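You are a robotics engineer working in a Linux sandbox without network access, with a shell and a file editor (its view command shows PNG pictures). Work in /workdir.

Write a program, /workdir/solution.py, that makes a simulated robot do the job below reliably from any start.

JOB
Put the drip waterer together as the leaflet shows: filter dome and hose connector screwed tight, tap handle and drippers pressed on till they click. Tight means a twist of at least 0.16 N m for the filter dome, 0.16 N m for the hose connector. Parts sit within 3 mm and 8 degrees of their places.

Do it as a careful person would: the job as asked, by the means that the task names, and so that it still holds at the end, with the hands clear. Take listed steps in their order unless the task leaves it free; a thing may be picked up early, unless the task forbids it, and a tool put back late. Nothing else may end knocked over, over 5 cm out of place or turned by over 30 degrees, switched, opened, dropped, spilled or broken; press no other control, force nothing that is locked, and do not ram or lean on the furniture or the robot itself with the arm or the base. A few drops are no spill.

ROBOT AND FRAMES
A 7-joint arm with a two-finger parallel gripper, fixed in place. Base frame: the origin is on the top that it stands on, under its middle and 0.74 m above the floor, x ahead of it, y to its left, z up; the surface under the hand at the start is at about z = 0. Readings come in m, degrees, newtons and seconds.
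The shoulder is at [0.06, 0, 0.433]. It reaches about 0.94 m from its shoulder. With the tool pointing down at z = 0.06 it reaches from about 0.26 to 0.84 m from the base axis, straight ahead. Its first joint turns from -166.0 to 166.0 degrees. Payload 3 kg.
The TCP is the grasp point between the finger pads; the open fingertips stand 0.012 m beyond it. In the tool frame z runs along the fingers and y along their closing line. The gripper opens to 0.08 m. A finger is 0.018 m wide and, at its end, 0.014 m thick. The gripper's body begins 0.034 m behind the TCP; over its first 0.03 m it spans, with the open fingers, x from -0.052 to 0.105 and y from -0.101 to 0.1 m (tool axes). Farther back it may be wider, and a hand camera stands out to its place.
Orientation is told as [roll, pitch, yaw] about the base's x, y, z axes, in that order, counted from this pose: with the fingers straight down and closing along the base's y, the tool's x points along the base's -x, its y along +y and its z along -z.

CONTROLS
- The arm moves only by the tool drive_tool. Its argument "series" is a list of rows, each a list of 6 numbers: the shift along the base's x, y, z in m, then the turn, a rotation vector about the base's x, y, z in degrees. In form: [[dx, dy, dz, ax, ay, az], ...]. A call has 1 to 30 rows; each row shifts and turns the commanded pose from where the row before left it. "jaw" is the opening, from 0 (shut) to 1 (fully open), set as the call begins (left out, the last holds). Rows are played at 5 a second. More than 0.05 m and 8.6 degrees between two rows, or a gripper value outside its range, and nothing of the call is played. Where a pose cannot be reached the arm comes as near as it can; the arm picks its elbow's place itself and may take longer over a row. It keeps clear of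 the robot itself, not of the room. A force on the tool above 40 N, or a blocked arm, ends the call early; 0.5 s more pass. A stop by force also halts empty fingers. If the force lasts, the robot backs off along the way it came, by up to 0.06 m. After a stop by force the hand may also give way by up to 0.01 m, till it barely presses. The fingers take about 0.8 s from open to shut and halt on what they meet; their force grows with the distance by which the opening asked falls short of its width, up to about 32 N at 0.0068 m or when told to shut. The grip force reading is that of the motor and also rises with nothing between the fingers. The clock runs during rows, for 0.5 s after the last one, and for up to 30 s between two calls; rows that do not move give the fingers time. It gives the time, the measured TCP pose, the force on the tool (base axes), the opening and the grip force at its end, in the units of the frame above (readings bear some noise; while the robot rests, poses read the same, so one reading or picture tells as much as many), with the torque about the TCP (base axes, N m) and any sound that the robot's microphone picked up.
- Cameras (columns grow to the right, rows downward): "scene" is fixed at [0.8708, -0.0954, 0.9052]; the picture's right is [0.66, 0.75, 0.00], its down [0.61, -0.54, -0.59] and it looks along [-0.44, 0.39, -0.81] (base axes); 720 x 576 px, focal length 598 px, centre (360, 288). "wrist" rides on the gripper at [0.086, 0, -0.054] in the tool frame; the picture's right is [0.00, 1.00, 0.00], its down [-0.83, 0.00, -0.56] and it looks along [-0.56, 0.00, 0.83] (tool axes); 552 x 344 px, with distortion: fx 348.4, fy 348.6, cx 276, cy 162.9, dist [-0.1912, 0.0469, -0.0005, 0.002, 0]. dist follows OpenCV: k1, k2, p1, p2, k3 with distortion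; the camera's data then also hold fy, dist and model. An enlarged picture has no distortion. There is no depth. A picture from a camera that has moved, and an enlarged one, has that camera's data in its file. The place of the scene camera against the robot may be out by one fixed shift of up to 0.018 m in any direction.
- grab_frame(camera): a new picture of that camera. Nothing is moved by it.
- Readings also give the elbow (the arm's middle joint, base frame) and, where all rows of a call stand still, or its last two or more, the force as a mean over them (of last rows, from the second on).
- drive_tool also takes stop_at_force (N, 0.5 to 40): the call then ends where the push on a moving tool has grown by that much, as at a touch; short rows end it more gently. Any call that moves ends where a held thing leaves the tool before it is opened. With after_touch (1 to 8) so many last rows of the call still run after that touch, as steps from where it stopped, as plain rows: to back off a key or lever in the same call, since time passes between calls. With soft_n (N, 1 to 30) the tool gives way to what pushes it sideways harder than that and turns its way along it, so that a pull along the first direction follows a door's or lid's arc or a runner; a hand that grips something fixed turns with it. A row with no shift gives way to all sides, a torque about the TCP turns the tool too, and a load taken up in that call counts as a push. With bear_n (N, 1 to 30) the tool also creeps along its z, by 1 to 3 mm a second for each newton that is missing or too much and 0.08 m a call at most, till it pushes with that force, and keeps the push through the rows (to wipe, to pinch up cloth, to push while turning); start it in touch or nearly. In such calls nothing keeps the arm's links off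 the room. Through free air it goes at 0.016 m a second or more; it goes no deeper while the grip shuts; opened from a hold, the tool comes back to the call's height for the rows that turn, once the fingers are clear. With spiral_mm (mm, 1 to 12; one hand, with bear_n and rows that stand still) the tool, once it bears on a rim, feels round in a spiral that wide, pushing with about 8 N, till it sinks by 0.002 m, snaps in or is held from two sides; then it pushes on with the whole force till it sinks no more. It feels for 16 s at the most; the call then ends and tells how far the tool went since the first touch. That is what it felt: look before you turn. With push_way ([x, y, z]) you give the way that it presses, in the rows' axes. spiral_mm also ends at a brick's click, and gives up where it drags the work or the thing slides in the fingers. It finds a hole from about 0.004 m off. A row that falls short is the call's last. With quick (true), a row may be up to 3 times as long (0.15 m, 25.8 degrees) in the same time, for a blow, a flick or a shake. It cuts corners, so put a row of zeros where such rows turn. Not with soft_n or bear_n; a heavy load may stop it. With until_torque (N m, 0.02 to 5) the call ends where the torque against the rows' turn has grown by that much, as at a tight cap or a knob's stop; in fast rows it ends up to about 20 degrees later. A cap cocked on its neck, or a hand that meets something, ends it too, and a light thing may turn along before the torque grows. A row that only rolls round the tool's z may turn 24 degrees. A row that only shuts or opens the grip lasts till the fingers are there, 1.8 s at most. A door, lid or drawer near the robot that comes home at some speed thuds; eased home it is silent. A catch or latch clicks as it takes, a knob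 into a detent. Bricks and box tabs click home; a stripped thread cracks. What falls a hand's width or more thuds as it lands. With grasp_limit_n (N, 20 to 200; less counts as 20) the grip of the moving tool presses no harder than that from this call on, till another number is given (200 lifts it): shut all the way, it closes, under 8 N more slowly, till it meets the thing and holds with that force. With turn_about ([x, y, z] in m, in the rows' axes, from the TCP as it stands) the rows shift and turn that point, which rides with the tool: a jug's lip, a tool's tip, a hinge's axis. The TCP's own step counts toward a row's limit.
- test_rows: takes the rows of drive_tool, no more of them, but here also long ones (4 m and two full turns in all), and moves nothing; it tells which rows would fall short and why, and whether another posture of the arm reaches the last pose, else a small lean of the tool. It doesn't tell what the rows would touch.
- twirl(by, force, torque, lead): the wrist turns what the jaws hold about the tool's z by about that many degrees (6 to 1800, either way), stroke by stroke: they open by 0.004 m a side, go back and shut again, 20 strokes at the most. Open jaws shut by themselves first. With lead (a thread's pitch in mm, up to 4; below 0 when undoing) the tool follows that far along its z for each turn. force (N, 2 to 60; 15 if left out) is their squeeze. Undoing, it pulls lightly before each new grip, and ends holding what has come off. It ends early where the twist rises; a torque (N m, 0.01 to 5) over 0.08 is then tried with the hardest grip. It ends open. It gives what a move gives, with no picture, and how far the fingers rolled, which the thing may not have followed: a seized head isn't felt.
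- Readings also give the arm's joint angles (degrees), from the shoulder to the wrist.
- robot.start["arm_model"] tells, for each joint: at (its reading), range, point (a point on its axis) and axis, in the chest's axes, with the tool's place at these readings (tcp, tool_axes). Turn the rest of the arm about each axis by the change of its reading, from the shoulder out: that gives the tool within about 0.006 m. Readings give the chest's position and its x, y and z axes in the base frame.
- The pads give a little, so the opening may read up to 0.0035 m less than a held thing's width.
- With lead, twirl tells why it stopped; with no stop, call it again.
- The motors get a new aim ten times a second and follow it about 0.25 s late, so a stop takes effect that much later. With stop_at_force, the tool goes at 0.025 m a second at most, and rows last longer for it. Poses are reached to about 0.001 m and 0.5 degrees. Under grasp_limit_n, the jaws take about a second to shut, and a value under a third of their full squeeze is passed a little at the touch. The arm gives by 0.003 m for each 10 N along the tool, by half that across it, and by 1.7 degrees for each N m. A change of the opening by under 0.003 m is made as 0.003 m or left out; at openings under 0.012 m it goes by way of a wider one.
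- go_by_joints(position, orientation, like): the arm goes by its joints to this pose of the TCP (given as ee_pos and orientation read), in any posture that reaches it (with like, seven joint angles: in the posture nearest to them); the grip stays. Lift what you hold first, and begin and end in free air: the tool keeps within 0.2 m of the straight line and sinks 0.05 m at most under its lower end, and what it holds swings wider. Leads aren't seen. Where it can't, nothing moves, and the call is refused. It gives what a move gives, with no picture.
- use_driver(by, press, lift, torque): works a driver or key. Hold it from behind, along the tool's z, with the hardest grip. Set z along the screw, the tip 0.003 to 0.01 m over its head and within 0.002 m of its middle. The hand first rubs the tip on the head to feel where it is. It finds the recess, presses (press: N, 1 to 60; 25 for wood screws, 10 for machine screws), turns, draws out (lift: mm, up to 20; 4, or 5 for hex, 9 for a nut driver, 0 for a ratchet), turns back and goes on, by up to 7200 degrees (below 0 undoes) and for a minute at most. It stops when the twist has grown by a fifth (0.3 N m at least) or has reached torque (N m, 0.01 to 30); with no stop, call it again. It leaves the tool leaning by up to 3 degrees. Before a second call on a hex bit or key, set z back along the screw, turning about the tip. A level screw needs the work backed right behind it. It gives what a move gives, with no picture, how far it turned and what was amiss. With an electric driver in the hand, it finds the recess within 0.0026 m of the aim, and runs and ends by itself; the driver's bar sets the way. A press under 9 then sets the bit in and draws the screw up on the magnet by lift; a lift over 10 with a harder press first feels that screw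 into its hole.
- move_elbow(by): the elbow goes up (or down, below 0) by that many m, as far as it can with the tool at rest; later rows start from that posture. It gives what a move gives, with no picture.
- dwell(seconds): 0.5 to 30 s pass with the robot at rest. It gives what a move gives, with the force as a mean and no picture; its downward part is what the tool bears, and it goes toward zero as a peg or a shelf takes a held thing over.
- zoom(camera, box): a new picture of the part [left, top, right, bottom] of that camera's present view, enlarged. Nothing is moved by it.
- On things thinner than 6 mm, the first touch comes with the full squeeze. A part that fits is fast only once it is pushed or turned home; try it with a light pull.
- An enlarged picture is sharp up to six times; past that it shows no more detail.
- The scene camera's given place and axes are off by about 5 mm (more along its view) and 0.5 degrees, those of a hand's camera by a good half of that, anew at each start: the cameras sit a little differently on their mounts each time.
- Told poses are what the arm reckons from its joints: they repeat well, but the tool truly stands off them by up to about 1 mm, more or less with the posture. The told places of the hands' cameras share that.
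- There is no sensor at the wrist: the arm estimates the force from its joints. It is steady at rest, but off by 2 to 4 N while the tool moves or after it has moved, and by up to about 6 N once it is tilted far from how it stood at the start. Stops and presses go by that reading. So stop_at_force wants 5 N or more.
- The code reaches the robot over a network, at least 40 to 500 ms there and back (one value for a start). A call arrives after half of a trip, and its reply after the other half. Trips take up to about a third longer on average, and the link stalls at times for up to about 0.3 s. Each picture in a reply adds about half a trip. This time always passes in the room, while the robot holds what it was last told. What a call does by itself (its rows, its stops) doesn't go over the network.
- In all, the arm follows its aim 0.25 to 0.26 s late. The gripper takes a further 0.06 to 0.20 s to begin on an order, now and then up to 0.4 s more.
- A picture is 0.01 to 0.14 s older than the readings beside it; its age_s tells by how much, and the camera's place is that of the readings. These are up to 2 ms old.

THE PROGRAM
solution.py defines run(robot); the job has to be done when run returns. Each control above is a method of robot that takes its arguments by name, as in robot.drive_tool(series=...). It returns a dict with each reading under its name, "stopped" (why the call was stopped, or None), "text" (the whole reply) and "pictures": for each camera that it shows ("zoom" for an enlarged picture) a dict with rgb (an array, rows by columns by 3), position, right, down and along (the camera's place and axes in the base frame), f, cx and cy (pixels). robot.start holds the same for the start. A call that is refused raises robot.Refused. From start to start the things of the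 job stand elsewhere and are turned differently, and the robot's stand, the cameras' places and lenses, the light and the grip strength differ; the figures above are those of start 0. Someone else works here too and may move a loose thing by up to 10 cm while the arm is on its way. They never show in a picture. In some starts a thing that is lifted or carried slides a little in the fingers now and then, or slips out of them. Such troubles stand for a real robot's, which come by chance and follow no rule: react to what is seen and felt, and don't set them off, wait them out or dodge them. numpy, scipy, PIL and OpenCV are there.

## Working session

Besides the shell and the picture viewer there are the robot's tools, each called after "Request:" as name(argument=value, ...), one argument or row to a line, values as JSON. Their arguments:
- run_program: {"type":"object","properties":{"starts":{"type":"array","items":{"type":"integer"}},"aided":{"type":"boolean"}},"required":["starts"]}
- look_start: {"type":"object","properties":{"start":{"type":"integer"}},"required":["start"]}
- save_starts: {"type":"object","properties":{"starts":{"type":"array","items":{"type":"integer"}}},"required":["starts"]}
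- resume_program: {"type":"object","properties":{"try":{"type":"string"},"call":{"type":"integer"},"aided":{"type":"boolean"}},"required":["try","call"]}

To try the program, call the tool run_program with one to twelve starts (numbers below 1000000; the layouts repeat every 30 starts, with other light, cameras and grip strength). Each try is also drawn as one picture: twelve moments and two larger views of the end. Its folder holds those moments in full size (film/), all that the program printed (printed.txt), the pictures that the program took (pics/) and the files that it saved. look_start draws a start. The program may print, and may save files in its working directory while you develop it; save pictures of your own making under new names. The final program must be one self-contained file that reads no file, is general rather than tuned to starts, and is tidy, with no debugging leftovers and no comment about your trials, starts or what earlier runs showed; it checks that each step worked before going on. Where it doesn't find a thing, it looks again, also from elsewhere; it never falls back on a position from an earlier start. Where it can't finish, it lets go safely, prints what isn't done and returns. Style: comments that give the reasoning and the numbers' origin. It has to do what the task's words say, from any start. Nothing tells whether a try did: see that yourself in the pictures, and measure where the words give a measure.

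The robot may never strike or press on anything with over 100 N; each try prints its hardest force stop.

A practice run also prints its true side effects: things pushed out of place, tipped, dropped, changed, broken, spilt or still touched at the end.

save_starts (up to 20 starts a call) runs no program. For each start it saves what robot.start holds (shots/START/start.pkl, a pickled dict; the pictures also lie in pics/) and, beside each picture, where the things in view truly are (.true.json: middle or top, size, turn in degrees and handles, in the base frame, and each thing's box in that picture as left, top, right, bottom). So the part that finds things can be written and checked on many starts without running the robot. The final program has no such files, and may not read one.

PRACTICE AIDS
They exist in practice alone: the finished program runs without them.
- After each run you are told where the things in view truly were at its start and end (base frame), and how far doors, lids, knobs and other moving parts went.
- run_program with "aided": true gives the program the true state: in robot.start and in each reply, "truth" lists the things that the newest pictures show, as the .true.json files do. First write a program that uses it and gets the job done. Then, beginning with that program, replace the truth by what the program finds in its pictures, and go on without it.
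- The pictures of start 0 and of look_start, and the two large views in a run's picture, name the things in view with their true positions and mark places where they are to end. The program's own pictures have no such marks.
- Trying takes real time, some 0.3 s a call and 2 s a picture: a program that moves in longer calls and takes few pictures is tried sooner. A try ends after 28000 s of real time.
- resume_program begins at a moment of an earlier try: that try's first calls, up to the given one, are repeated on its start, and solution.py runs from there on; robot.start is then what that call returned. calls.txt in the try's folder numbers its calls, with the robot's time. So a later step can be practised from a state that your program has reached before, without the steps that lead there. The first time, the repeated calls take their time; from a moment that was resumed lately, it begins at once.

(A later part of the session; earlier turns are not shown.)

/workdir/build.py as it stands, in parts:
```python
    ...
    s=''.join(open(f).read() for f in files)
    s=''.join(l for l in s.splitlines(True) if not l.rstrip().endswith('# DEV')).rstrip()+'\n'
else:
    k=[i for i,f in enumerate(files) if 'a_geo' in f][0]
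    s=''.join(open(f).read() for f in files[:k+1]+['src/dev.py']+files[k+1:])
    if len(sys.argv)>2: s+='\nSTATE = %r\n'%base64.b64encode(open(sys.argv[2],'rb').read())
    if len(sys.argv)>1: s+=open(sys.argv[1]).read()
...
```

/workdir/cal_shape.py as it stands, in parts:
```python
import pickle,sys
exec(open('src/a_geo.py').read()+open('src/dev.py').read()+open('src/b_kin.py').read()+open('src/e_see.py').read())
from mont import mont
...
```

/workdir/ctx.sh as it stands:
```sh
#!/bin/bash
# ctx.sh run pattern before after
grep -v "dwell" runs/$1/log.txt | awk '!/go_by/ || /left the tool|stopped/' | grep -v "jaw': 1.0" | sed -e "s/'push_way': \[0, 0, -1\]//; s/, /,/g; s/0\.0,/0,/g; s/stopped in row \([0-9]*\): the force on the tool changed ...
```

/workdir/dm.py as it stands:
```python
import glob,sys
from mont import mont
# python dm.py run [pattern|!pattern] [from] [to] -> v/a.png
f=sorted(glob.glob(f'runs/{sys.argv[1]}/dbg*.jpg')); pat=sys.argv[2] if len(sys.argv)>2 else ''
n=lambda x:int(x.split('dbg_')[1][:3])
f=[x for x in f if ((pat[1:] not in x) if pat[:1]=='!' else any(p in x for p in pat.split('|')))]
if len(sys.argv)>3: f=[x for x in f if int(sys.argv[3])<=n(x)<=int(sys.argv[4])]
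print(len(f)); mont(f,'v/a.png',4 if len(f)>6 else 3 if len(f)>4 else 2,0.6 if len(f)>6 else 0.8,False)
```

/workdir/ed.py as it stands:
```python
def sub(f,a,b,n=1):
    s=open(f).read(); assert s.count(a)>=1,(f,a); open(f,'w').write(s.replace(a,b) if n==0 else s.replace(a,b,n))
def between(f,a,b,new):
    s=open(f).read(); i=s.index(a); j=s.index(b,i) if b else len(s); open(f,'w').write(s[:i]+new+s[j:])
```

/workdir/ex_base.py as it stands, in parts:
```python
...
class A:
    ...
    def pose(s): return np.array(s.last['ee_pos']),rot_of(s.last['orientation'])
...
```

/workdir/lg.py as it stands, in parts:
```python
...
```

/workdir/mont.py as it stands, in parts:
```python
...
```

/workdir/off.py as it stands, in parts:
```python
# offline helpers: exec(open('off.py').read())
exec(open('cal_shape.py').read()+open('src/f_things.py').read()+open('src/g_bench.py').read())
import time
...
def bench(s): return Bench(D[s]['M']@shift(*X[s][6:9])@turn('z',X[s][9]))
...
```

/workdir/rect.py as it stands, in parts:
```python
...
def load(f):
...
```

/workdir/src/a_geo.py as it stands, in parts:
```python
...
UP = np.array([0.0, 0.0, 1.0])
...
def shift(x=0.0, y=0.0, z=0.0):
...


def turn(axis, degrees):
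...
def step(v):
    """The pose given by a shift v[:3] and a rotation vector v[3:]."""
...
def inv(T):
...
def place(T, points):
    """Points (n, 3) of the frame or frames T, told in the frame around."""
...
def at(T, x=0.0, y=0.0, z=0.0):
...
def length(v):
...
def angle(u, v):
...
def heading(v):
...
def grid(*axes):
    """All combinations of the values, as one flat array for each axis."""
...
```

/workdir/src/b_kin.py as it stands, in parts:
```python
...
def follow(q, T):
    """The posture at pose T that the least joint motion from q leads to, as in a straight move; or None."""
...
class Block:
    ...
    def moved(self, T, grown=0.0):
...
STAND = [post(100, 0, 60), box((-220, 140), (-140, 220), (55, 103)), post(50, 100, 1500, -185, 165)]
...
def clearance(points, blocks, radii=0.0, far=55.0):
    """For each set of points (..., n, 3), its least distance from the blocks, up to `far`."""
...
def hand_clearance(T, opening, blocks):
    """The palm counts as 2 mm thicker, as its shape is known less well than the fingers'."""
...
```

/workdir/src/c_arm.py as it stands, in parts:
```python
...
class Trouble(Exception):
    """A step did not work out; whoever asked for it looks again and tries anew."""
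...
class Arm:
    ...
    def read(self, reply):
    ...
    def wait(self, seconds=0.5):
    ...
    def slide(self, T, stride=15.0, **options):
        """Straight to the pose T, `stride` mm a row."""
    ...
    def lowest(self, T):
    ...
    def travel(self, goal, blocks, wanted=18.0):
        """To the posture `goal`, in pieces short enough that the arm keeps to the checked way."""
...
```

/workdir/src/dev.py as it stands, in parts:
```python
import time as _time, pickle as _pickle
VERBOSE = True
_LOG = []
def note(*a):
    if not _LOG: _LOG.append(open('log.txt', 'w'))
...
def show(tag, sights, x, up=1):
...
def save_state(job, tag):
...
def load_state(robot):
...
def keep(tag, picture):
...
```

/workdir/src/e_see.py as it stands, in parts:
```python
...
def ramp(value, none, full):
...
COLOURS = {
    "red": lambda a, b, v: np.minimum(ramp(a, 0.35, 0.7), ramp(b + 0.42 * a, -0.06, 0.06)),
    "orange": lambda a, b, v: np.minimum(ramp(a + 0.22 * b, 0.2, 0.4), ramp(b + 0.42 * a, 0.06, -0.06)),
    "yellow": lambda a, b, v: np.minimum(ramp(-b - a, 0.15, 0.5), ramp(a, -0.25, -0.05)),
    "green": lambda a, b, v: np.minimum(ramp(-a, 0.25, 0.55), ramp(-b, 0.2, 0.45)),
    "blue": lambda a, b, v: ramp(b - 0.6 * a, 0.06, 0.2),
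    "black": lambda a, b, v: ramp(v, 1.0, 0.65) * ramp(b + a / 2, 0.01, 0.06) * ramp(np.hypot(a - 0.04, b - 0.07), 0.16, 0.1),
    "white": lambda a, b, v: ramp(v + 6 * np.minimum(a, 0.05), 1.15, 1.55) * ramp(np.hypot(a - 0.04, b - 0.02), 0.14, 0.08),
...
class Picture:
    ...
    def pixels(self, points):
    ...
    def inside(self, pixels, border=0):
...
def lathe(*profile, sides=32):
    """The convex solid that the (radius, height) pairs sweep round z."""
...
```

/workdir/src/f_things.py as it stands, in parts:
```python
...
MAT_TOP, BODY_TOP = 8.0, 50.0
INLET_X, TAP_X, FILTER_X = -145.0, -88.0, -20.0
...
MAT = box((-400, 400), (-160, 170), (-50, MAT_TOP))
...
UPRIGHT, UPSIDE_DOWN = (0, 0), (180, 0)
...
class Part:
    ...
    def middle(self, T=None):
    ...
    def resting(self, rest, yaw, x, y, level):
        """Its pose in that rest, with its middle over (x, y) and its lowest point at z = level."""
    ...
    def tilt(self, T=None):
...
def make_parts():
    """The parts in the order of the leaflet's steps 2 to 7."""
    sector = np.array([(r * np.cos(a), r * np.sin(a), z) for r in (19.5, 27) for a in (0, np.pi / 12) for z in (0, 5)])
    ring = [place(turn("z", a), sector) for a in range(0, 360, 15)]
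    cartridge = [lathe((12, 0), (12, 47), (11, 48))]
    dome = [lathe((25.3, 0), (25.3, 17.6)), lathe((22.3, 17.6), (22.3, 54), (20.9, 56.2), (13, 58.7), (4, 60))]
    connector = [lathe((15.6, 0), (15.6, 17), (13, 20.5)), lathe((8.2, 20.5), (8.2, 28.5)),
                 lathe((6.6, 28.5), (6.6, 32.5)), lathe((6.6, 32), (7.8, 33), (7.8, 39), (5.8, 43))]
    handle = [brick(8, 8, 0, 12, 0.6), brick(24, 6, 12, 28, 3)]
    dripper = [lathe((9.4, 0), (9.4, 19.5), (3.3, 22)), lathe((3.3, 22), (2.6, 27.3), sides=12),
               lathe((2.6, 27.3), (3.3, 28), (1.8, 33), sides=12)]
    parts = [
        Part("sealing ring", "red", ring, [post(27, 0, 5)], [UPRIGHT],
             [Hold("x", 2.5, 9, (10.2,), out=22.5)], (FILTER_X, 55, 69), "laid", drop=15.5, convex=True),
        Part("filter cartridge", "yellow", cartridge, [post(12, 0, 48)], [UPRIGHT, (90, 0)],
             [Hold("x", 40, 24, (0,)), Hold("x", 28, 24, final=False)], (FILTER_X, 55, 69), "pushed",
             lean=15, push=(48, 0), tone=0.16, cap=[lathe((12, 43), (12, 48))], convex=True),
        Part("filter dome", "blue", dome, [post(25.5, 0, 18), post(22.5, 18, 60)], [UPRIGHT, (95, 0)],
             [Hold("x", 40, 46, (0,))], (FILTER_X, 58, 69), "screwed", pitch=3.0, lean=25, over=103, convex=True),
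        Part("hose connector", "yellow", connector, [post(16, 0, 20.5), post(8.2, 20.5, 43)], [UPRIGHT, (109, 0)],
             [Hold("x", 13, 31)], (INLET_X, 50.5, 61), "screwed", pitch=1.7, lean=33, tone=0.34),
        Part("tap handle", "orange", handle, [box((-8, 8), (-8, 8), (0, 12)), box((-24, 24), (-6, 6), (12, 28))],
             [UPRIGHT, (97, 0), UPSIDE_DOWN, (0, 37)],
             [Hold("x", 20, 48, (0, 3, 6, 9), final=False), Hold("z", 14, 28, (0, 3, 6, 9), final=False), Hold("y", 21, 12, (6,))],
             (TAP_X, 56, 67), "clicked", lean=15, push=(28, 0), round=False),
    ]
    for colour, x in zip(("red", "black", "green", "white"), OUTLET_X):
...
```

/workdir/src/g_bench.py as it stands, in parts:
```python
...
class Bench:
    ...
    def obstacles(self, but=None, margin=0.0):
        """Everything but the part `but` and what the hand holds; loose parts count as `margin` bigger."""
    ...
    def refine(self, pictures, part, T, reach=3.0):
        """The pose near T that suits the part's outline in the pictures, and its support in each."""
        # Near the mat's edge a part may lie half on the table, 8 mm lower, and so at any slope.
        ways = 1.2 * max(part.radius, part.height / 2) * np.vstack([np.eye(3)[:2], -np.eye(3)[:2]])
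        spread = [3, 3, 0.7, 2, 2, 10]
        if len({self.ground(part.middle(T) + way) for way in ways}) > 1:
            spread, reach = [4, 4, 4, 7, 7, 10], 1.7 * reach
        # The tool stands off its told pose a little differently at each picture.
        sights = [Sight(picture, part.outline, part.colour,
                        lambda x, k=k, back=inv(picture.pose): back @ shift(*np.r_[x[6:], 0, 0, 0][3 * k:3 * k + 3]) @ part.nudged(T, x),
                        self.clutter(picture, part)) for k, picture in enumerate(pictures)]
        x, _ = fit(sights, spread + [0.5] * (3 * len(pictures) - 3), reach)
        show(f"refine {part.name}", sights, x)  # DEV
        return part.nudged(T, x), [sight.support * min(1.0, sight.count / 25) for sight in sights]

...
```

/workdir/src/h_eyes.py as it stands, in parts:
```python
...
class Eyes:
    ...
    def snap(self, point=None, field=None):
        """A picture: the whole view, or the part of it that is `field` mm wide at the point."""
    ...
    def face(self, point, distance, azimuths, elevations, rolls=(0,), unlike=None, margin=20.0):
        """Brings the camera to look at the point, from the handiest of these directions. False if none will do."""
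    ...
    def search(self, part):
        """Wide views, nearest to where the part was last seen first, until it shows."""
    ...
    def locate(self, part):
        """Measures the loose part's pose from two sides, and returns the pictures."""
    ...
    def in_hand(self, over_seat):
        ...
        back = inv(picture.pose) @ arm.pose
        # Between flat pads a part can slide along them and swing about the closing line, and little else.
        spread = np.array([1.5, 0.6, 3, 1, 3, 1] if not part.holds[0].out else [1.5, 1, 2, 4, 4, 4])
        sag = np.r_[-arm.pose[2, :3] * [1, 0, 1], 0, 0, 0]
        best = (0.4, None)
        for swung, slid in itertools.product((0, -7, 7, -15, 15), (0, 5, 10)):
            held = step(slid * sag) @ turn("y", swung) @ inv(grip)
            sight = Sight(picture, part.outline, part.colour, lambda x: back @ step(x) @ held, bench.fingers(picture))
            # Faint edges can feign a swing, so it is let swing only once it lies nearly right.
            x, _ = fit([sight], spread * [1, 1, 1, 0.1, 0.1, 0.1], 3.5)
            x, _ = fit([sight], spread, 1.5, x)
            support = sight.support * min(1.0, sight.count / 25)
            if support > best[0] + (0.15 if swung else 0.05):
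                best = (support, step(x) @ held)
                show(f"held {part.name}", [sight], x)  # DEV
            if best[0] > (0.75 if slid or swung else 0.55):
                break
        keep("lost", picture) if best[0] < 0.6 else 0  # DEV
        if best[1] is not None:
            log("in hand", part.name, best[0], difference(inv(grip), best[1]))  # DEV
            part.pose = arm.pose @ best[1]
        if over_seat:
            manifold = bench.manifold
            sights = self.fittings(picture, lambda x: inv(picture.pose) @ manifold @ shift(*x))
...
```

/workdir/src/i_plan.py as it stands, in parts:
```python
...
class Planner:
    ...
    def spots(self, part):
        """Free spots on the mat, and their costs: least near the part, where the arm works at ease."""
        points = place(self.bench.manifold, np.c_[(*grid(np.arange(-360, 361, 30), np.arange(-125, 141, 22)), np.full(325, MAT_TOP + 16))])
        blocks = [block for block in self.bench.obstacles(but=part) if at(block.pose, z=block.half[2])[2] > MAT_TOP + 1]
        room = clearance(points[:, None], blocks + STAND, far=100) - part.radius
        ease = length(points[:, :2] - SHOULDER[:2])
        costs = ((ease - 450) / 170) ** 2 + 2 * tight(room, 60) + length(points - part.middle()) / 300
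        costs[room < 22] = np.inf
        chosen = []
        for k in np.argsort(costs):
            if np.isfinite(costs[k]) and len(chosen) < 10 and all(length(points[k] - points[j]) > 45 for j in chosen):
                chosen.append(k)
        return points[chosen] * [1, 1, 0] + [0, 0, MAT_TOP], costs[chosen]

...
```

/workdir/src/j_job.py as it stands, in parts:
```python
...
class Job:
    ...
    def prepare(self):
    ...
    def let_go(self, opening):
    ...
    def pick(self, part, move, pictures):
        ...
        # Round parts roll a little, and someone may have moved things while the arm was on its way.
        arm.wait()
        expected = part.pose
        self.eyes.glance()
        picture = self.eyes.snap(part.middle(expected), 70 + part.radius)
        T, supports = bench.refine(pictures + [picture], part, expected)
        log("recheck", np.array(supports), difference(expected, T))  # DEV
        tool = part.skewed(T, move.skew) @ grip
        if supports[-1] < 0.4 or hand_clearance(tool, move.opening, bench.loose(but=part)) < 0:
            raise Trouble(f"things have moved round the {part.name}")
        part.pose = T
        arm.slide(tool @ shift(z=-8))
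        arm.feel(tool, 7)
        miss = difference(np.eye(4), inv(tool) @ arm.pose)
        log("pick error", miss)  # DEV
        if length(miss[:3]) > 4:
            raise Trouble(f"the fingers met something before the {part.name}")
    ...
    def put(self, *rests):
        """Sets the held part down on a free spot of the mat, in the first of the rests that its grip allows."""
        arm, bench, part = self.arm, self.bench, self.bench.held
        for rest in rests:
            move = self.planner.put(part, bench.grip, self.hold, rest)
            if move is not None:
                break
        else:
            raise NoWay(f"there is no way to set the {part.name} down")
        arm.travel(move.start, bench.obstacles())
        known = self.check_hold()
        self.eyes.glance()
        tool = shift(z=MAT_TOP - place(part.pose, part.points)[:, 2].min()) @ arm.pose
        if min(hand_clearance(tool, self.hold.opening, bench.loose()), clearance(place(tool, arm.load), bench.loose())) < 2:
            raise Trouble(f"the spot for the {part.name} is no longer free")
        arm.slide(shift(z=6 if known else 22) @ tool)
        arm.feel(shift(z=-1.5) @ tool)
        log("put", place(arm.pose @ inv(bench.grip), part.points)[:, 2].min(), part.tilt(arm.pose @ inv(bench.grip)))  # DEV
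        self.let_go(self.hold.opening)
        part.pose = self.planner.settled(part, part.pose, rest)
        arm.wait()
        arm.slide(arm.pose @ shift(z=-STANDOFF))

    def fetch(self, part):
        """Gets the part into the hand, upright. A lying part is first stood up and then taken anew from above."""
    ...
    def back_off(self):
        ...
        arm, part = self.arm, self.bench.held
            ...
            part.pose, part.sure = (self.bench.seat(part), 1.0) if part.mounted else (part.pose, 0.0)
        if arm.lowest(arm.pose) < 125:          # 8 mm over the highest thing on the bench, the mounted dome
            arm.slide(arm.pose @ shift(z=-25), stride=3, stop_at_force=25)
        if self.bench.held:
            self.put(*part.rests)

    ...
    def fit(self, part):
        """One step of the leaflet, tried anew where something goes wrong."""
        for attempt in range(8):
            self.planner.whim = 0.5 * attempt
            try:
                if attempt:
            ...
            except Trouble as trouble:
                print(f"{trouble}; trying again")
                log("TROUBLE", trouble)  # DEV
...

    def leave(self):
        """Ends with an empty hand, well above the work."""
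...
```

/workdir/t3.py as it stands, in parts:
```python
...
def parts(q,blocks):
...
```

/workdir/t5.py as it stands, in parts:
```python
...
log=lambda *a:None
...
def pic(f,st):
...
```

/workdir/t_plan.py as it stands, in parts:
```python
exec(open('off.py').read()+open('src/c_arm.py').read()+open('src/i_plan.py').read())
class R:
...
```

```bash
cd /workdir && cat > /tmp/e4.py <<'EOF'
from ed import *
f='src/f_things.py'
sub(f,'''lathe((22.3, 17.6), (22.3, 54), (20.9, 56.2), (13, 58.7), (4, 60))''','''lathe((22.3, 17.6), (22.3, 55.5), (20.9, 57.7), (13, 59.4), (4, 60))''')
sub(f,'''(FILTER_X, 58, 69), "screwed"''','''(FILTER_X, 58.4, 69), "screwed"''')
f='src/e_see.py'
sub(f,'''    "blue": lambda a, b, v: ramp(b - 0.6 * a, 0.06, 0.2),
''','''    # Over wood the dome's clear wall is only grey.
    "blue": lambda a, b, v: 0.7 * ramp(b - 0.6 * a, 0.08, 0.22) + 0.3 * ramp(b - 0.6 * a, -0.45, -0.15),
''')
f='src/g_bench.py'
sub(f,'''        spread = [3, 3, 0.7, 2, 2, 10]
''','''        spread = [3, 3, 0.7, 2, 2, 10] if abs(T[2, 2]) < 0.99 else [3, 3, 0.4, 0.2, 0.2, 10]
''')
f='src/h_eyes.py'
between(f,'''            # Faint edges can feign''','''            if best[0] > (0.75''','''            # Faint edges can feign a swing, so one counts only if it makes the outline fit much better.
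            x = None
            for turning, reach in ((0.03, 3.5), (1, 1.5)):
                x, _ = fit([sight], spread * np.repeat([1, turning], 3), reach, x)
                support = sight.support * min(1.0, sight.count / 25)
                if support > best[0] + (0.12 if swung or turning == 1 else 0.05):
                    best = (support, step(x) @ held)
                    show(f"held {part.name}", [sight], x)  # DEV
''')
f='src/i_plan.py'
sub(f,'''        points = place(self.bench.manifold, np.c_[(*grid(np.arange(-360, 361, 30), np.arange(-125, 141, 22)), np.full(325, MAT_TOP + 16))])
''','''        x, y = grid(np.arange(-360, 361, 30), np.arange(-125, 141, 22))
        points = place(self.bench.manifold, np.c_[x, y, np.full(len(x), MAT_TOP + 16)])
''')
sub(f,'''        room = clearance(points[:, None], blocks + STAND, far=100) - part.radius
''','''        inside = np.minimum(MAT.half[0] - np.abs(x), MAT.half[1] - np.abs(y - MAT.pose[1, 3]))
        room = np.minimum(clearance(points[:, None], blocks + STAND, far=100), 1.3 * inside) - part.radius
''')
f='src/j_job.py'
sub(f,'''        if arm.lowest(arm.pose) < 125:          # 8 mm over the highest thing on the bench, the mounted dome
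            arm.slide(arm.pose @ shift(z=-25), stride=3, stop_at_force=25)
''','''        ways = [arm.pose, arm.pose @ shift(z=-30), shift(z=30) @ arm.pose]
        rooms = [-np.inf if q is None else min(12.0, arm.room(q, self.bench.obstacles())) for q in (follow(arm.joints, T) for T in ways)]
        arm.slide(ways[np.argmax(rooms)], stride=3, stop_at_force=25)
''')
sub(f,'''        for attempt in range(8):
            self.planner.whim = 0.5 * attempt
''','''        for attempt in range(12):
            self.planner.whim = 0.4 * attempt
''')
sub(f,'''            raise Trouble(f"the spot for the {part.name} is no longer free")
''','''            log([(p.name, p.middle().round(), p.tilt().round(), round(p.sure, 2), hand_clearance(tool, self.hold.opening, [b.moved(p.pose) for b in p.blocks]).round()) for p in bench.parts if not p.mounted and p is not part and length(p.middle() - at(tool)) < 200])  # DEV
            raise Trouble(f"the spot for the {part.name} is no longer free")
''')
EOF
python /tmp/e4.py; cat > t6.py <<'EOF'
exec(open('t5.py').read().split("if __name__")[0]); show=lambda *a:None
st=pickle.load(open('runs/022_start9/state_done2.pkl','rb'))
B=Bench(st['M'])
for p,v in zip(B.parts,st['parts']): p.pose,p.sure,p.mounted=v
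part=B.parts[2]; T0=part.resting((95,0),137.5+90,-35.2,432.6,8)
F=sorted(glob.glob('runs/022_start9/pics/*zoom.png')); P=[]
for f in F[-45:]:
    p=pic(f,st); p.opening=80; p.tool=p.told@inv(st['mount'])
    if p.f>380 and p.inside(p.pixels(part.middle(T0)),60) and all(angle(p.pose[:3,2],q.pose[:3,2])>6 for q in P): P.append(p)
for col in (COLOURS['blue'],lambda a,b,v:ramp(b-.6*a,.06,.2),lambda a,b,v:.7*ramp(b-.6*a,.08,.22)+.5*ramp(b-.6*a,-.5,-.2)):
    COLOURS['blue']=col
    for p in P: p.maps={}
    T,s=B.refine(P,part,T0); print(np.array(s),part.middle(T),part.tilt(T))
ims=[]
for p in P[:3]:
    a,b,v=p.tones; ims.append(np.vstack([np.uint8(np.clip(p.raw,0,255))[:,:,::-1],cv2.applyColorMap(np.uint8(np.clip((b-.6*a+.6)*255,0,255)),cv2.COLORMAP_JET)]))
cv2.imwrite('v/a.png',cv2.resize(np.hstack(ims),None,fx=.7,fy=.7))
EOF
python t6.py
```

```text
[0.82 0.73 0.63 0.82 0.66 0.62 0.54] [-34.68 431.39  32.89] 93.16917228319457
[0.76 0.74 0.57 0.73 0.47 0.51 0.51] [-34.76 432.19  32.53] 94.41911116629225
[0.82 0.74 0.65 0.79 0.65 0.64 0.54] [-34.63 431.36  32.94] 92.99945170960633
```

View /workdir/v/a.png

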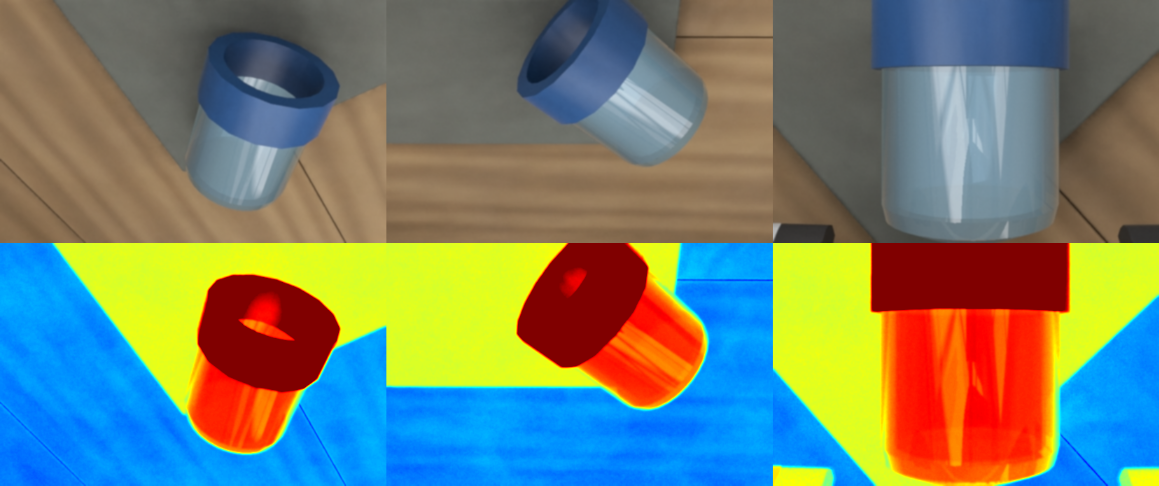

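```bash
cd /workdir && cat > /tmp/e5.py <<'EOF'
from ed import *
f='src/j_job.py'
sub(f,'''        if supports[-1] < 0.4 or hand_clearance''','''        if supports[-1] < max(0.2, 0.4 - 0.15 * self.planner.whim) or hand_clearance''')
EOF
python /tmp/e5.py; cat > cn.py <<'EOF'
import sys,re
# cn.py RUN TAG -> call number at that saved state
run,tag=sys.argv[1:3]
t=[float(l.split()[-1]) for l in open(f'runs/{run}/log.txt') if l.startswith(f'STATE {tag} ')][-1]
L=open(f'runs/{run}/calls.txt').read().splitlines()
print(t); print('\n'.join(l[:100] for l in L if re.search(r'\b%s\b'%re.escape('%.1f'%t),l)))
EOF
python cn.py 022_start7 done1
cat > m3.py <<'EOF'

def run(robot):
    job = load_state(robot); part = job.bench.parts[1]; arm = job.arm
    job.fetch(part)
    job.put((90, 0))
    pics = job.eyes.locate(part)
    for k, p in enumerate(pics): keep('loc', p)
    h = heading(part.pose[:3, 2])
    for az in (0, 180, 90, 45, 135):
        if job.eyes.face(part.middle(), 170, h + az + np.array([-10, 0, 10]), [35, 45, 56]):
            keep('end %d' % az, job.eyes.snap(part.middle(), 90))
    save_state(job, 'lying')
EOF
python build.py m3.py runs/022_start7/state_done1.pkl
```

```text
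78.2
79 78.2 s dwell
1848 lines
```

Request:
resume_program(
  try="022_start7",
  call=79,
)

```text
start 7: the program crashed; ended at 99 s after 20 calls; force stops 0; side effects: dw sieve is still touched; picture: runs/023_start7/film.png
truly, at the start (base frame, m): sealing ring middle [0.622, 0.099, 0.021], turned -135.0 degrees; filter cartridge middle [0.682, 0.059, 0.032], turned -121.0 degrees; filter dome middle [0.671, 0.17, 0.038], turned 5.0 degrees; hose connector middle [0.325, 0.143, 0.013], turned -132.0 degrees; tap handle middle [0.456, 0.248, 0.015], turned -44.0 degrees; red dripper middle [0.254, -0.327, 0.018], turned 44.0 degrees; black dripper middle [0.101, -0.267, 0.018], turned 35.0 degrees; green dripper middle [0.376, -0.273, 0.018], turned 176.0 degrees; white dripper middle [0.173, -0.29, 0.018], turned 65.0 degrees; drip manifold middle [0.403, -0.035, 0.039], turned -135.0 degrees; watering board middle [0.407, -0.039, 0.009], turned -135.0 degrees
truly, at the end (base frame, m): sealing ring middle [0.417, -0.022, 0.057], turned 137.0 degrees; filter cartridge middle [0.682, 0.058, 0.052], turned -122.0 degrees; filter dome middle [0.671, 0.17, 0.038], turned 5.0 degrees; hose connector middle [0.325, 0.143, 0.013], turned -132.0 degrees; tap handle middle [0.456, 0.248, 0.015], turned -44.0 degrees; red dripper middle [0.254, -0.327, 0.018], turned 44.0 degrees; black dripper middle [0.101, -0.267, 0.018], turned 35.0 degrees; green dripper middle [0.376, -0.273, 0.018], turned 176.0 degrees; white dripper middle [0.173, -0.29, 0.018], turned 65.0 degrees; drip manifold middle [0.403, -0.035, 0.039], turned -135.0 degrees; waterer leaflet middle [0.598, -0.23, 0.134], turned -135.0 degrees; watering board middle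 [0.407, -0.039, 0.009], turned -135.0 degrees
Traceback (most recent call last):
  File "solution.py", line 1841, in run
    job.put((90, 0))
    ~~~~~~~^^^^^^^^^
  File "solution.py", line 1584, in put
    raise NoWay(f"there is no way to set the {part.name} down")
<run_path>.NoWay: there is no way to set the filter cartridge down
```

```bash
cd /workdir && cat > m3.py <<'EOF'

def run(robot):
    job = load_state(robot); part = job.bench.parts[1]; arm = job.arm
    job.fetch(part)
    move = job.planner.put(part, job.bench.grip, job.hold, UPRIGHT)
    arm.travel(move.start, job.bench.obstacles())
    arm.slide(shift(z=5) @ arm.pose @ turn("y", 45))
    job.let_go(50); arm.wait(2); part.sure = 0
    pics = job.eyes.locate(part)
    for k, p in enumerate(pics): keep('loc', p)
    h = heading(part.pose[:3, 2])
    for az in (0, 180, 90, 45, 135):
        if job.eyes.face(part.middle(), 170, h + az + np.array([-10, 0, 10]), [35, 45, 56]):
            keep('end %d' % az, job.eyes.snap(part.middle(), 90))
    save_state(job, 'lying')
EOF
python build.py m3.py runs/022_start7/state_done1.pkl
```

```text
1851 lines
```

Request:
resume_program(
  try="022_start7",
  call=79,
)

```text
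start 7: the program ran to its end; ended at 170 s after 80 calls; force stops 0; side effects: none; picture: runs/024_start7/film.png
truly, at the start (base frame, m): sealing ring middle [0.622, 0.099, 0.021], turned -135.0 degrees; filter cartridge middle [0.682, 0.059, 0.032], turned -121.0 degrees; filter dome middle [0.671, 0.17, 0.038], turned 5.0 degrees; hose connector middle [0.325, 0.143, 0.013], turned -132.0 degrees; tap handle middle [0.456, 0.248, 0.015], turned -44.0 degrees; red dripper middle [0.254, -0.327, 0.018], turned 44.0 degrees; black dripper middle [0.101, -0.267, 0.018], turned 35.0 degrees; green dripper middle [0.376, -0.273, 0.018], turned 176.0 degrees; white dripper middle [0.173, -0.29, 0.018], turned 65.0 degrees; drip manifold middle [0.403, -0.035, 0.039], turned -135.0 degrees; watering board middle [0.407, -0.039, 0.009], turned -135.0 degrees
truly, at the end (base frame, m): sealing ring middle [0.417, -0.022, 0.057], turned 137.0 degrees; filter cartridge middle [0.57, -0.026, 0.02], turned 10.0 degrees; filter dome middle [0.671, 0.17, 0.038], turned 5.0 degrees; hose connector middle [0.325, 0.143, 0.013], turned -132.0 degrees; tap handle middle [0.456, 0.248, 0.015], turned -44.0 degrees; red dripper middle [0.254, -0.327, 0.018], turned 44.0 degrees; black dripper middle [0.101, -0.267, 0.018], turned 35.0 degrees; green dripper middle [0.376, -0.273, 0.018], turned 176.0 degrees; white dripper middle [0.173, -0.29, 0.018], turned 65.0 degrees; drip manifold middle [0.403, -0.035, 0.039], turned -135.0 degrees; watering board middle [0.407, -0.039, 0.009], turned -135.0 degrees; waterer leaflet middle [0.598, -0.23, 0.134], turned -135.0 degrees
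```

```bash
cd /workdir && python lg.py 024_start7 -q | cut -c1-150; python dm.py 024_start7 'loc|end'
```

```text
   guess filter cartridge 0.98 [0.97, 0.97] [683.62, 58.83, 31.32] 0.14
   guess filter cartridge 0.75 [0.12, 0.41] [694.41, 64.71, 19.0] 92.19
   guess filter cartridge 0.75 [0.12, 0.43] [693.87, 64.44, 18.92] 86.36
   guess filter cartridge 0.74 [0.27, 0.18] [694.6, 51.65, 18.98] 96.52
   guess filter cartridge 0.74 [0.28, 0.13] [694.25, 51.45, 18.32] 82.79
located filter cartridge [683.62, 58.83, 31.32] tilt 0.14 heading -173.95
take filter cartridge x None 0.14 0.38 0
recheck [0.96, 0.97, 0.8] [0.02, -0.43, 0.1, -0.04, 0.03, 0.26]
pick error [-0.3, 0.87, 0.32, 0.07, 0.01, -0.17]
in hand filter cartridge 0.77 [-0.38, -0.05, -0.34, -0.0, 0.0, 0.0]
   moved: filter cartridge [573.02, -44.55, 66.63] [553.7, 24.59, 32.0] 0.58
   gone: filter cartridge
   moved: filter cartridge [553.7, 24.59, 32.0] [570.33, -27.2, 20.0] 0.65
   guess filter cartridge 0.82 [0.98, 0.99] [570.57, -26.18, 19.05] 89.05
   guess filter cartridge 0.82 [0.98, 0.96] [570.37, -25.87, 19.36] 90.1
   guess filter cartridge 0.76 [0.98, 0.99] [570.56, -26.16, 19.02] 88.99
   guess filter cartridge 0.76 [0.98, 0.96] [570.37, -25.87, 19.36] 90.14
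   guess filter cartridge 0.64 [0.24, 0.23] [571.37, -26.48, 19.45] 91.03
located filter cartridge [570.57, -26.18, 19.05] tilt 89.05 heading -81.06
STATE lying clock 169.8
7
```

View /workdir/v/a.png

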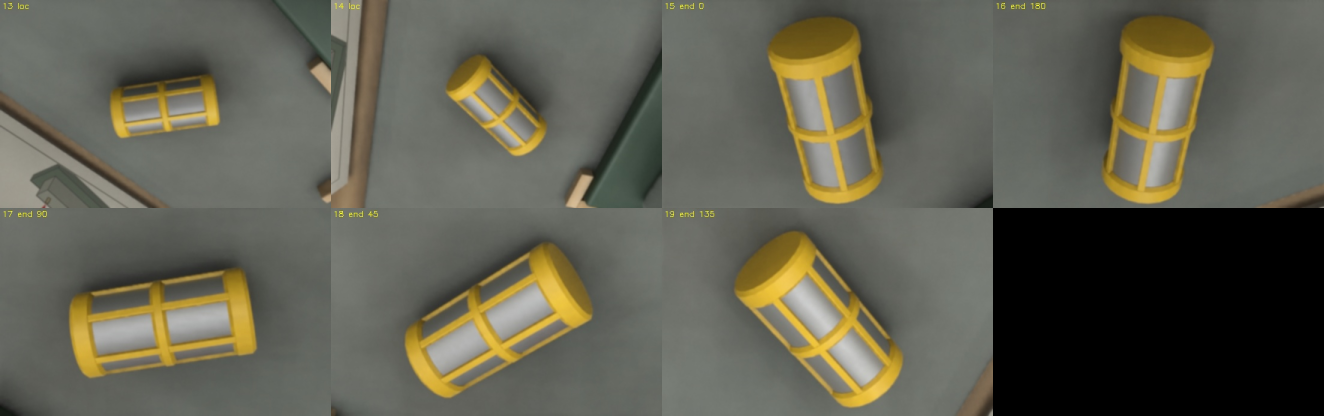

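```bash
cd /workdir && python -c "
import cv2,glob,numpy as np
ims=[cv2.imread(glob.glob(f'runs/024_start7/dbg_{n:03d}*.jpg')[0]) for n in (17,18,19)]
cv2.imwrite('v/a.png',np.hstack([cv2.resize(i[:,90:470],None,fx=1.15,fy=1.15,interpolation=cv2.INTER_CUBIC) for i in ims]))"
```

```text
(no output)
```

View /workdir/v/a.png

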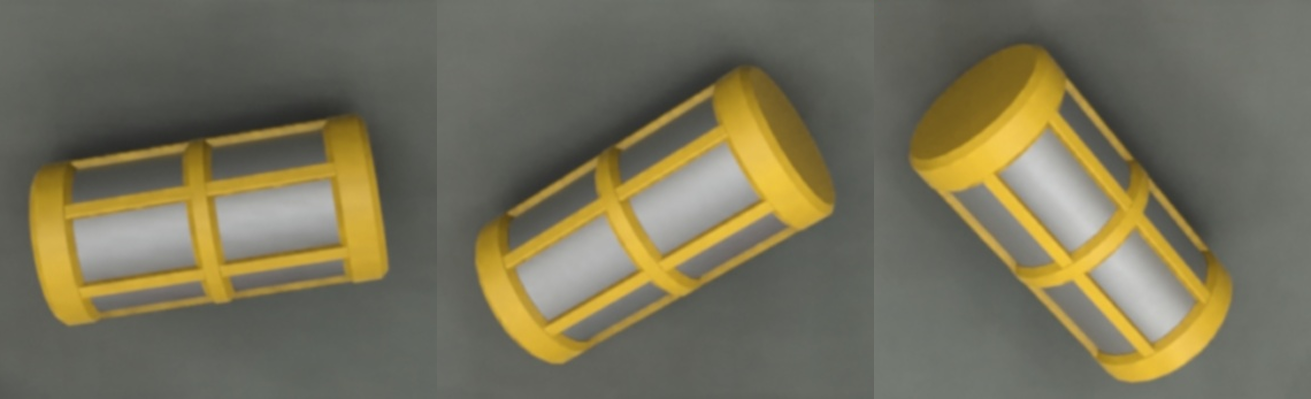

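```bash
cd /workdir && cat > /tmp/e6.py <<'EOF'
from ed import *
f='src/f_things.py'
sub(f,'''    cartridge = [lathe((12, 0), (12, 47), (11, 48))]
''','''    cartridge = [lathe((11, 0), (12, 1), (12, 47), (11, 48))]       # both ends are alike
''')
EOF
python /tmp/e6.py; cat > m4.py <<'EOF'

def run(robot):
    # practice harness: lets parts fall on purpose to exercise the recovery
    job = Job(robot); arm = job.arm
    rng = np.random.default_rng(int(np.asarray(robot.start['pictures']['scene']['rgb']).sum()))
    plan = {p.name: int(rng.integers(0, 3 if k < 3 else 6)) for k, p in enumerate(make_parts())}
    call = arm.call
    def chaos(control, **a):
        r = call(control, **a)
        part = job.bench.held if job.bench else None
        if control == 'go_by_joints' and part:
            plan[part.name] -= 1
            if plan[part.name] == -1:
                log('CHAOS', part.name, at(inv(job.bench.manifold), *at(arm.pose)), angle(arm.pose[:3, 2], -UP))
                call('drive_tool', series=[[0] * 6], jaw=min(1, (arm.opening + 12) / 80)); call('drive_tool', series=[[0] * 6] * 3, jaw=0)
                raise Trouble('drop')
        return r
    arm.call = chaos
    job.prepare()
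    for k, part in enumerate(job.bench.parts):
        try:
            job.fit(part)
        except Trouble as t:
            print('FAILED', t); log('FAILED', t); save_state(job, 'failed%d' % k); job.leave()
        save_state(job, 'done%d' % (k + 1))
    job.leave()
EOF
sed -i 's/                print(f"{trouble}; trying again")/                print(f"{trouble}; trying again") if not QUIET else 0  # DEV\n                print(f"{trouble}; trying again")  # FINAL/' src/j_job.py
cat > /tmp/e7.py <<'EOF'
from ed import *
sub('src/dev.py','VERBOSE = True\n','VERBOSE = True\nQUIET = False\n')
sub('build.py',"""    s=''.join(l for l in s.splitlines(True) if not l.rstrip().endswith('# DEV')).rstrip()+'\\n'
""","""    s=''.join(l for l in s.splitlines(True) if not l.rstrip().endswith('# DEV')).rstrip().replace('  # FINAL','')+'\\n'
""")
sub('build.py',"""    if len(sys.argv)>2:""","""    s=''.join(l for l in s.splitlines(True) if not l.rstrip().endswith('# FINAL'))
    if len(sys.argv)>2:""")
sub('m4.py','\ndef run','QUIET = True\ndef run')
EOF
python /tmp/e7.py; python build.py m4.py
```

```text
1861 lines
```

Request:
run_program(
  starts=[10,11,30,31,32,39],
)

```text
start 10: the program ran to its end; ended at 5843 s after 4372 calls; force stops 1, the hardest at 46 N; side effects: none; picture: runs/025_start10/film.png
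truly, at the start (base frame, m): sealing ring middle [0.255, 0.269, 0.021], turned -45.0 degrees; filter cartridge middle [0.18, 0.243, 0.032], turned -130.0 degrees; filter dome middle [0.15, 0.325, 0.038], turned 142.0 degrees; hose connector middle [0.19, -0.052, 0.013], turned 47.0 degrees; tap handle middle [0.31, -0.132, 0.008], turned 120.0 degrees; red dripper middle [0.675, -0.221, 0.018], turned 141.0 degrees; black dripper middle [0.629, -0.144, 0.018], turned -93.0 degrees; green dripper middle [0.647, -0.254, 0.018], turned -42.0 degrees; white dripper middle [0.678, -0.162, 0.018], turned 163.0 degrees; waterer leaflet middle [0.584, 0.244, 0.134], turned -45.0 degrees; drip manifold middle [0.389, 0.049, 0.039], turned -45.0 degrees; watering board middle [0.392, 0.053, 0.009], turned -45.0 degrees
truly, at the end (base frame, m): 
truly, parts that move: right window sash turns from 0 (shut) to 80 (open) degrees: 0 at the start, 0 to 0 on the way, 0 at the end
FAILED the sealing ring could not be fitted
FAILED the filter cartridge could not be fitted
FAILED the filter dome could not be fitted
FAILED the tap handle could not be fitted

start 11: the program ran to its end; ended at 2770 s after 1948 calls; force stops 0; side effects: none; picture: runs/025_start11/film.png
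truly, at the start (base frame, m): sealing ring middle [0.37, 0.61, 0.021], turned -90.0 degrees; filter cartridge middle [0.418, 0.668, 0.032], turned -174.0 degrees; filter dome middle [0.373, 0.729, 0.038], turned 54.0 degrees; hose connector middle [0.146, 0.47, 0.016], turned 64.0 degrees; tap handle middle [0.205, 0.311, 0.016], turned 113.0 degrees; red dripper middle [0.41, 0.078, 0.018], turned -18.0 degrees; black dripper middle [0.413, 0.133, 0.018], turned -86.0 degrees; green dripper middle [0.463, 0.172, 0.018], turned 176.0 degrees; white dripper middle [0.392, -0.001, 0.018], turned 71.0 degrees; waterer leaflet middle [0.585, 0.36, 0.134], turned -90.0 degrees
truly, at the end (base frame, m): sealing ring middle [0.31, 0.381, 0.056], turned -90.0 degrees; filter dome middle [0.31, 0.381, 0.088], turned 117.0 degrees; hose connector middle [0.31, 0.506, 0.072], turned -18.0 degrees; tap handle middle [0.31, 0.449, 0.07], turned 90.0 degrees; red dripper middle [0.31, 0.315, 0.067], turned -38.0 degrees; black dripper middle [0.31, 0.28, 0.067], turned 79.0 degrees; white dripper middle [0.309, 0.21, 0.067], turned -143.0 degrees; drip manifold middle [0.31, 0.361, 0.039], turned -90.0 degrees; watering board middle [0.315, 0.361, 0.009], turned -90.0 degrees; waterer leaflet middle [0.585, 0.36, 0.134], turned -90.0 degrees
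truly, parts that move: right window sash turns from 0 (shut) to 80 (open) degrees: 0 at the start, 0 to 0 on the way, 0 at the end
FAILED the green dripper could not be fitted

start 30: the program ran to its end; ended at 5686 s after 4389 calls; force stops 0; side effects: none; picture: runs/025_start30/film.png
truly, at the start (base frame, m): sealing ring middle [0.19, 0.37, 0.021], turned 0.0 degrees; filter cartridge middle [0.138, 0.43, 0.032], turned 65.0 degrees; filter dome middle [0.079, 0.389, 0.038], turned -7.0 degrees; hose connector middle [0.255, 0.229, 0.021], turned 42.0 degrees; tap handle middle [0.69, 0.203, 0.016], turned 43.0 degrees; red dripper middle [0.72, 0.319, 0.018], turned 126.0 degrees; black dripper middle [0.703, 0.414, 0.018], turned 0.0 degrees; green dripper middle [0.823, 0.364, 0.018], turned -11.0 degrees; white dripper middle [0.787, 0.412, 0.018], turned -9.0 degrees
truly, at the end (base frame, m): sealing ring middle [0.42, 0.31, 0.057], turned 90.0 degrees; filter dome middle [0.11, 0.426, 0.038], turned 43.0 degrees; hose connector middle [0.296, 0.31, 0.072], turned -111.0 degrees; tap handle middle [0.353, 0.31, 0.07], turned 0.0 degrees; red dripper middle [0.487, 0.31, 0.067], turned 163.0 degrees; black dripper middle [0.522, 0.31, 0.067], turned 160.0 degrees; green dripper middle [0.9, 0.303, 0.013], turned 115.0 degrees; white dripper middle [0.592, 0.31, 0.067], turned 160.0 degrees; drip manifold middle [0.441, 0.31, 0.039], turned 0.0 degrees; watering board middle [0.441, 0.315, 0.009], turned 0.0 degrees; waterer leaflet middle [0.44, 0.585, 0.134], turned 0.0 degrees
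truly, parts that move: right window sash turns from 0 (shut) to 80 (open) degrees: 0 at the start, 0 to 0 on the way, 0 at the end
FAILED the sealing ring could not be fitted
FAILED the filter cartridge could not be fitted
FAILED the filter dome could not be fitted
FAILED the green dripper could not be fitted

start 31: the program ran to its end; ended at 3579 s after 2436 calls; force stops 0; side effects: none; picture: runs/025_start31/film.png
truly, at the start (base frame, m): sealing ring middle [0.552, 0.028, 0.021], turned -135.0 degrees; filter cartridge middle [0.628, 0.163, 0.032], turned -125.0 degrees; filter dome middle [0.611, 0.099, 0.038], turned -56.0 degrees; hose connector middle [0.296, 0.063, 0.021], turned -103.0 degrees; tap handle middle [0.402, 0.123, 0.016], turned 109.0 degrees; red dripper middle [0.15, -0.308, 0.018], turned -56.0 degrees; black dripper middle [0.075, -0.382, 0.017], turned -108.0 degrees; green dripper middle [0.407, -0.233, 0.018], turned 156.0 degrees; white dripper middle [0.126, -0.417, 0.017], turned -104.0 degrees; drip manifold middle [0.332, -0.106, 0.039], turned -135.0 degrees; watering board middle [0.336, -0.11, 0.009], turned -135.0 degrees
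truly, at the end (base frame, m): sealing ring middle [0.346, -0.092, 0.057], turned -75.0 degrees; filter cartridge middle [0.345, -0.091, 0.078], turned -94.0 degrees; filter dome middle [0.567, -0.1, 0.038], turned -163.0 degrees; hose connector middle [0.434, -0.003, 0.072], turned 106.0 degrees; tap handle middle [0.394, -0.044, 0.07], turned 45.0 degrees; red dripper middle [0.299, -0.139, 0.068], turned 179.0 degrees; black dripper middle [0.274, -0.163, 0.067], turned 39.0 degrees; green dripper middle [0.25, -0.188, 0.067], turned -21.0 degrees; white dripper middle [0.225, -0.213, 0.067], turned 116.0 degrees; drip manifold middle [0.331, -0.106, 0.039], turned -135.0 degrees; watering board middle [0.336, -0.11, 0.009], turned -135.0 degrees; waterer leaflet middle [0.527, -0.301, 0.134], turned -135.0 degrees
truly, parts that move: right window sash turns from 0 (shut) to 80 (open) degrees: 0 at the start, 0 to 0 on the way, 0 at the end
FAILED the filter dome could not be fitted
FAILED the red dripper could not be fitted

start 32: the program ran to its end; ended at 6955 s after 5824 calls; force stops 0; side effects: none; picture: runs/025_start32/film.png
truly, at the start (base frame, m): sealing ring middle [0.37, -0.09, 0.021], turned -90.0 degrees; filter cartridge middle [0.45, -0.215, 0.032], turned -162.0 degrees; filter dome middle [0.319, 0.043, 0.038], turned -179.0 degrees; hose connector middle [0.06, -0.255, 0.013], turned -83.0 degrees; tap handle middle [0.17, -0.257, 0.016], turned 150.0 degrees; red dripper middle [0.262, -0.705, 0.018], turned -123.0 degrees; black dripper middle [0.448, -0.664, 0.018], turned 24.0 degrees; green dripper middle [0.463, -0.573, 0.018], turned -70.0 degrees; white dripper middle [0.3, -0.652, 0.018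], turned -48.0 degrees; waterer leaflet middle [0.586, -0.34, 0.134], turned -90.0 degrees; drip manifold middle [0.31, -0.34, 0.039], turned -90.0 degrees; watering board middle [0.315, -0.34, 0.009], turned -90.0 degrees
truly, at the end (base frame, m): sealing ring middle [0.309, -0.321, 0.057], turned 178.0 degrees; filter dome middle [0.428, -0.011, 0.038], turned -64.0 degrees; hose connector middle [0.31, -0.195, 0.072], turned -162.0 degrees; tap handle middle [0.31, -0.252, 0.07], turned 90.0 degrees; red dripper middle [0.31, -0.386, 0.067], turned -99.0 degrees; black dripper middle [0.31, -0.421, 0.068], turned -96.0 degrees; green dripper middle [0.31, -0.456, 0.067], turned -51.0 degrees; white dripper middle [0.31, -0.491, 0.067], turned 143.0 degrees; drip manifold middle [0.31, -0.34, 0.039], turned -90.0 degrees; watering board middle [0.315, -0.34, 0.009], turned -90.0 degrees; waterer leaflet middle [0.586, -0.34, 0.134], turned -90.0 degrees
truly, parts that move: right window sash turns from 0 (shut) to 80 (open) degrees: 0 at the start, 0 to 0 on the way, 0 at the end
FAILED the sealing ring could not be fitted
FAILED the filter cartridge could not be fitted
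FAILED the filter dome could not be fitted
FAILED the black dripper could not be fitted

start 39: the program ran to its end; ended at 3998 s after 3909 calls; force stops 3, the hardest at 50 N; side effects: none; picture: runs/025_start39/film.png
truly, at the start (base frame, m): sealing ring middle [0.09, 0.37, 0.021], turned 0.0 degrees; filter cartridge middle [0.112, 0.308, 0.032], turned -25.0 degrees; filter dome middle [0.015, 0.4, 0.038], turned 174.0 degrees; hose connector middle [0.41, 0.195, 0.021], turned -113.0 degrees; tap handle middle [0.472, 0.146, 0.015], turned -95.0 degrees; red dripper middle [0.652, 0.283, 0.018], turned -108.0 degrees; black dripper middle [0.615, 0.442, 0.018], turned -159.0 degrees; green dripper middle [0.39, 0.455, 0.018], turned 98.0 degrees; white dripper middle [0.709, 0.384, 0.018], turned 98.0 degrees; drip manifold middle [0.34, 0.31, 0.039], turned 0.0 degrees
truly, at the end (base frame, m): sealing ring middle [0.221, 0.36, 0.02], turned 57.0 degrees; filter dome middle [0.167, 0.108, 0.025], turned -31.0 degrees; hose connector middle [0.406, 0.208, 0.021], turned 136.0 degrees; tap handle middle [0.251, 0.309, 0.07], turned 180.0 degrees; red dripper middle [0.385, 0.31, 0.068], turned -24.0 degrees; black dripper middle [0.42, 0.31, 0.067], turned 7.0 degrees; green dripper middle [0.455, 0.31, 0.067], turned -15.0 degrees; white dripper middle [0.838, 0.463, 0.01], turned 6.0 degrees; yellow t-shirt middle [1.048, 0.182, 0.002], its own corners (two of the hem, then the upper outer ends) [[1.23, -0.078, 0.002], [0.866, -0.078, 0.003], [0.774, 0.309, 0.003], [1.323, 0.308, 0.003]], the middle of its top edge [1.048, 0.406, 0.002], 100% lying open
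truly, parts that move: right window sash turns from 0 (shut) to 80 (open) degrees: 0 at the start, 0 to 0 on the way, 0 at the end
FAILED the sealing ring could not be fitted
FAILED the filter cartridge could not be fitted
FAILED the filter dome could not be fitted
FAILED the hose connector could not be fitted
FAILED the red dripper could not be fitted
FAILED the white dripper could not be fitted
```

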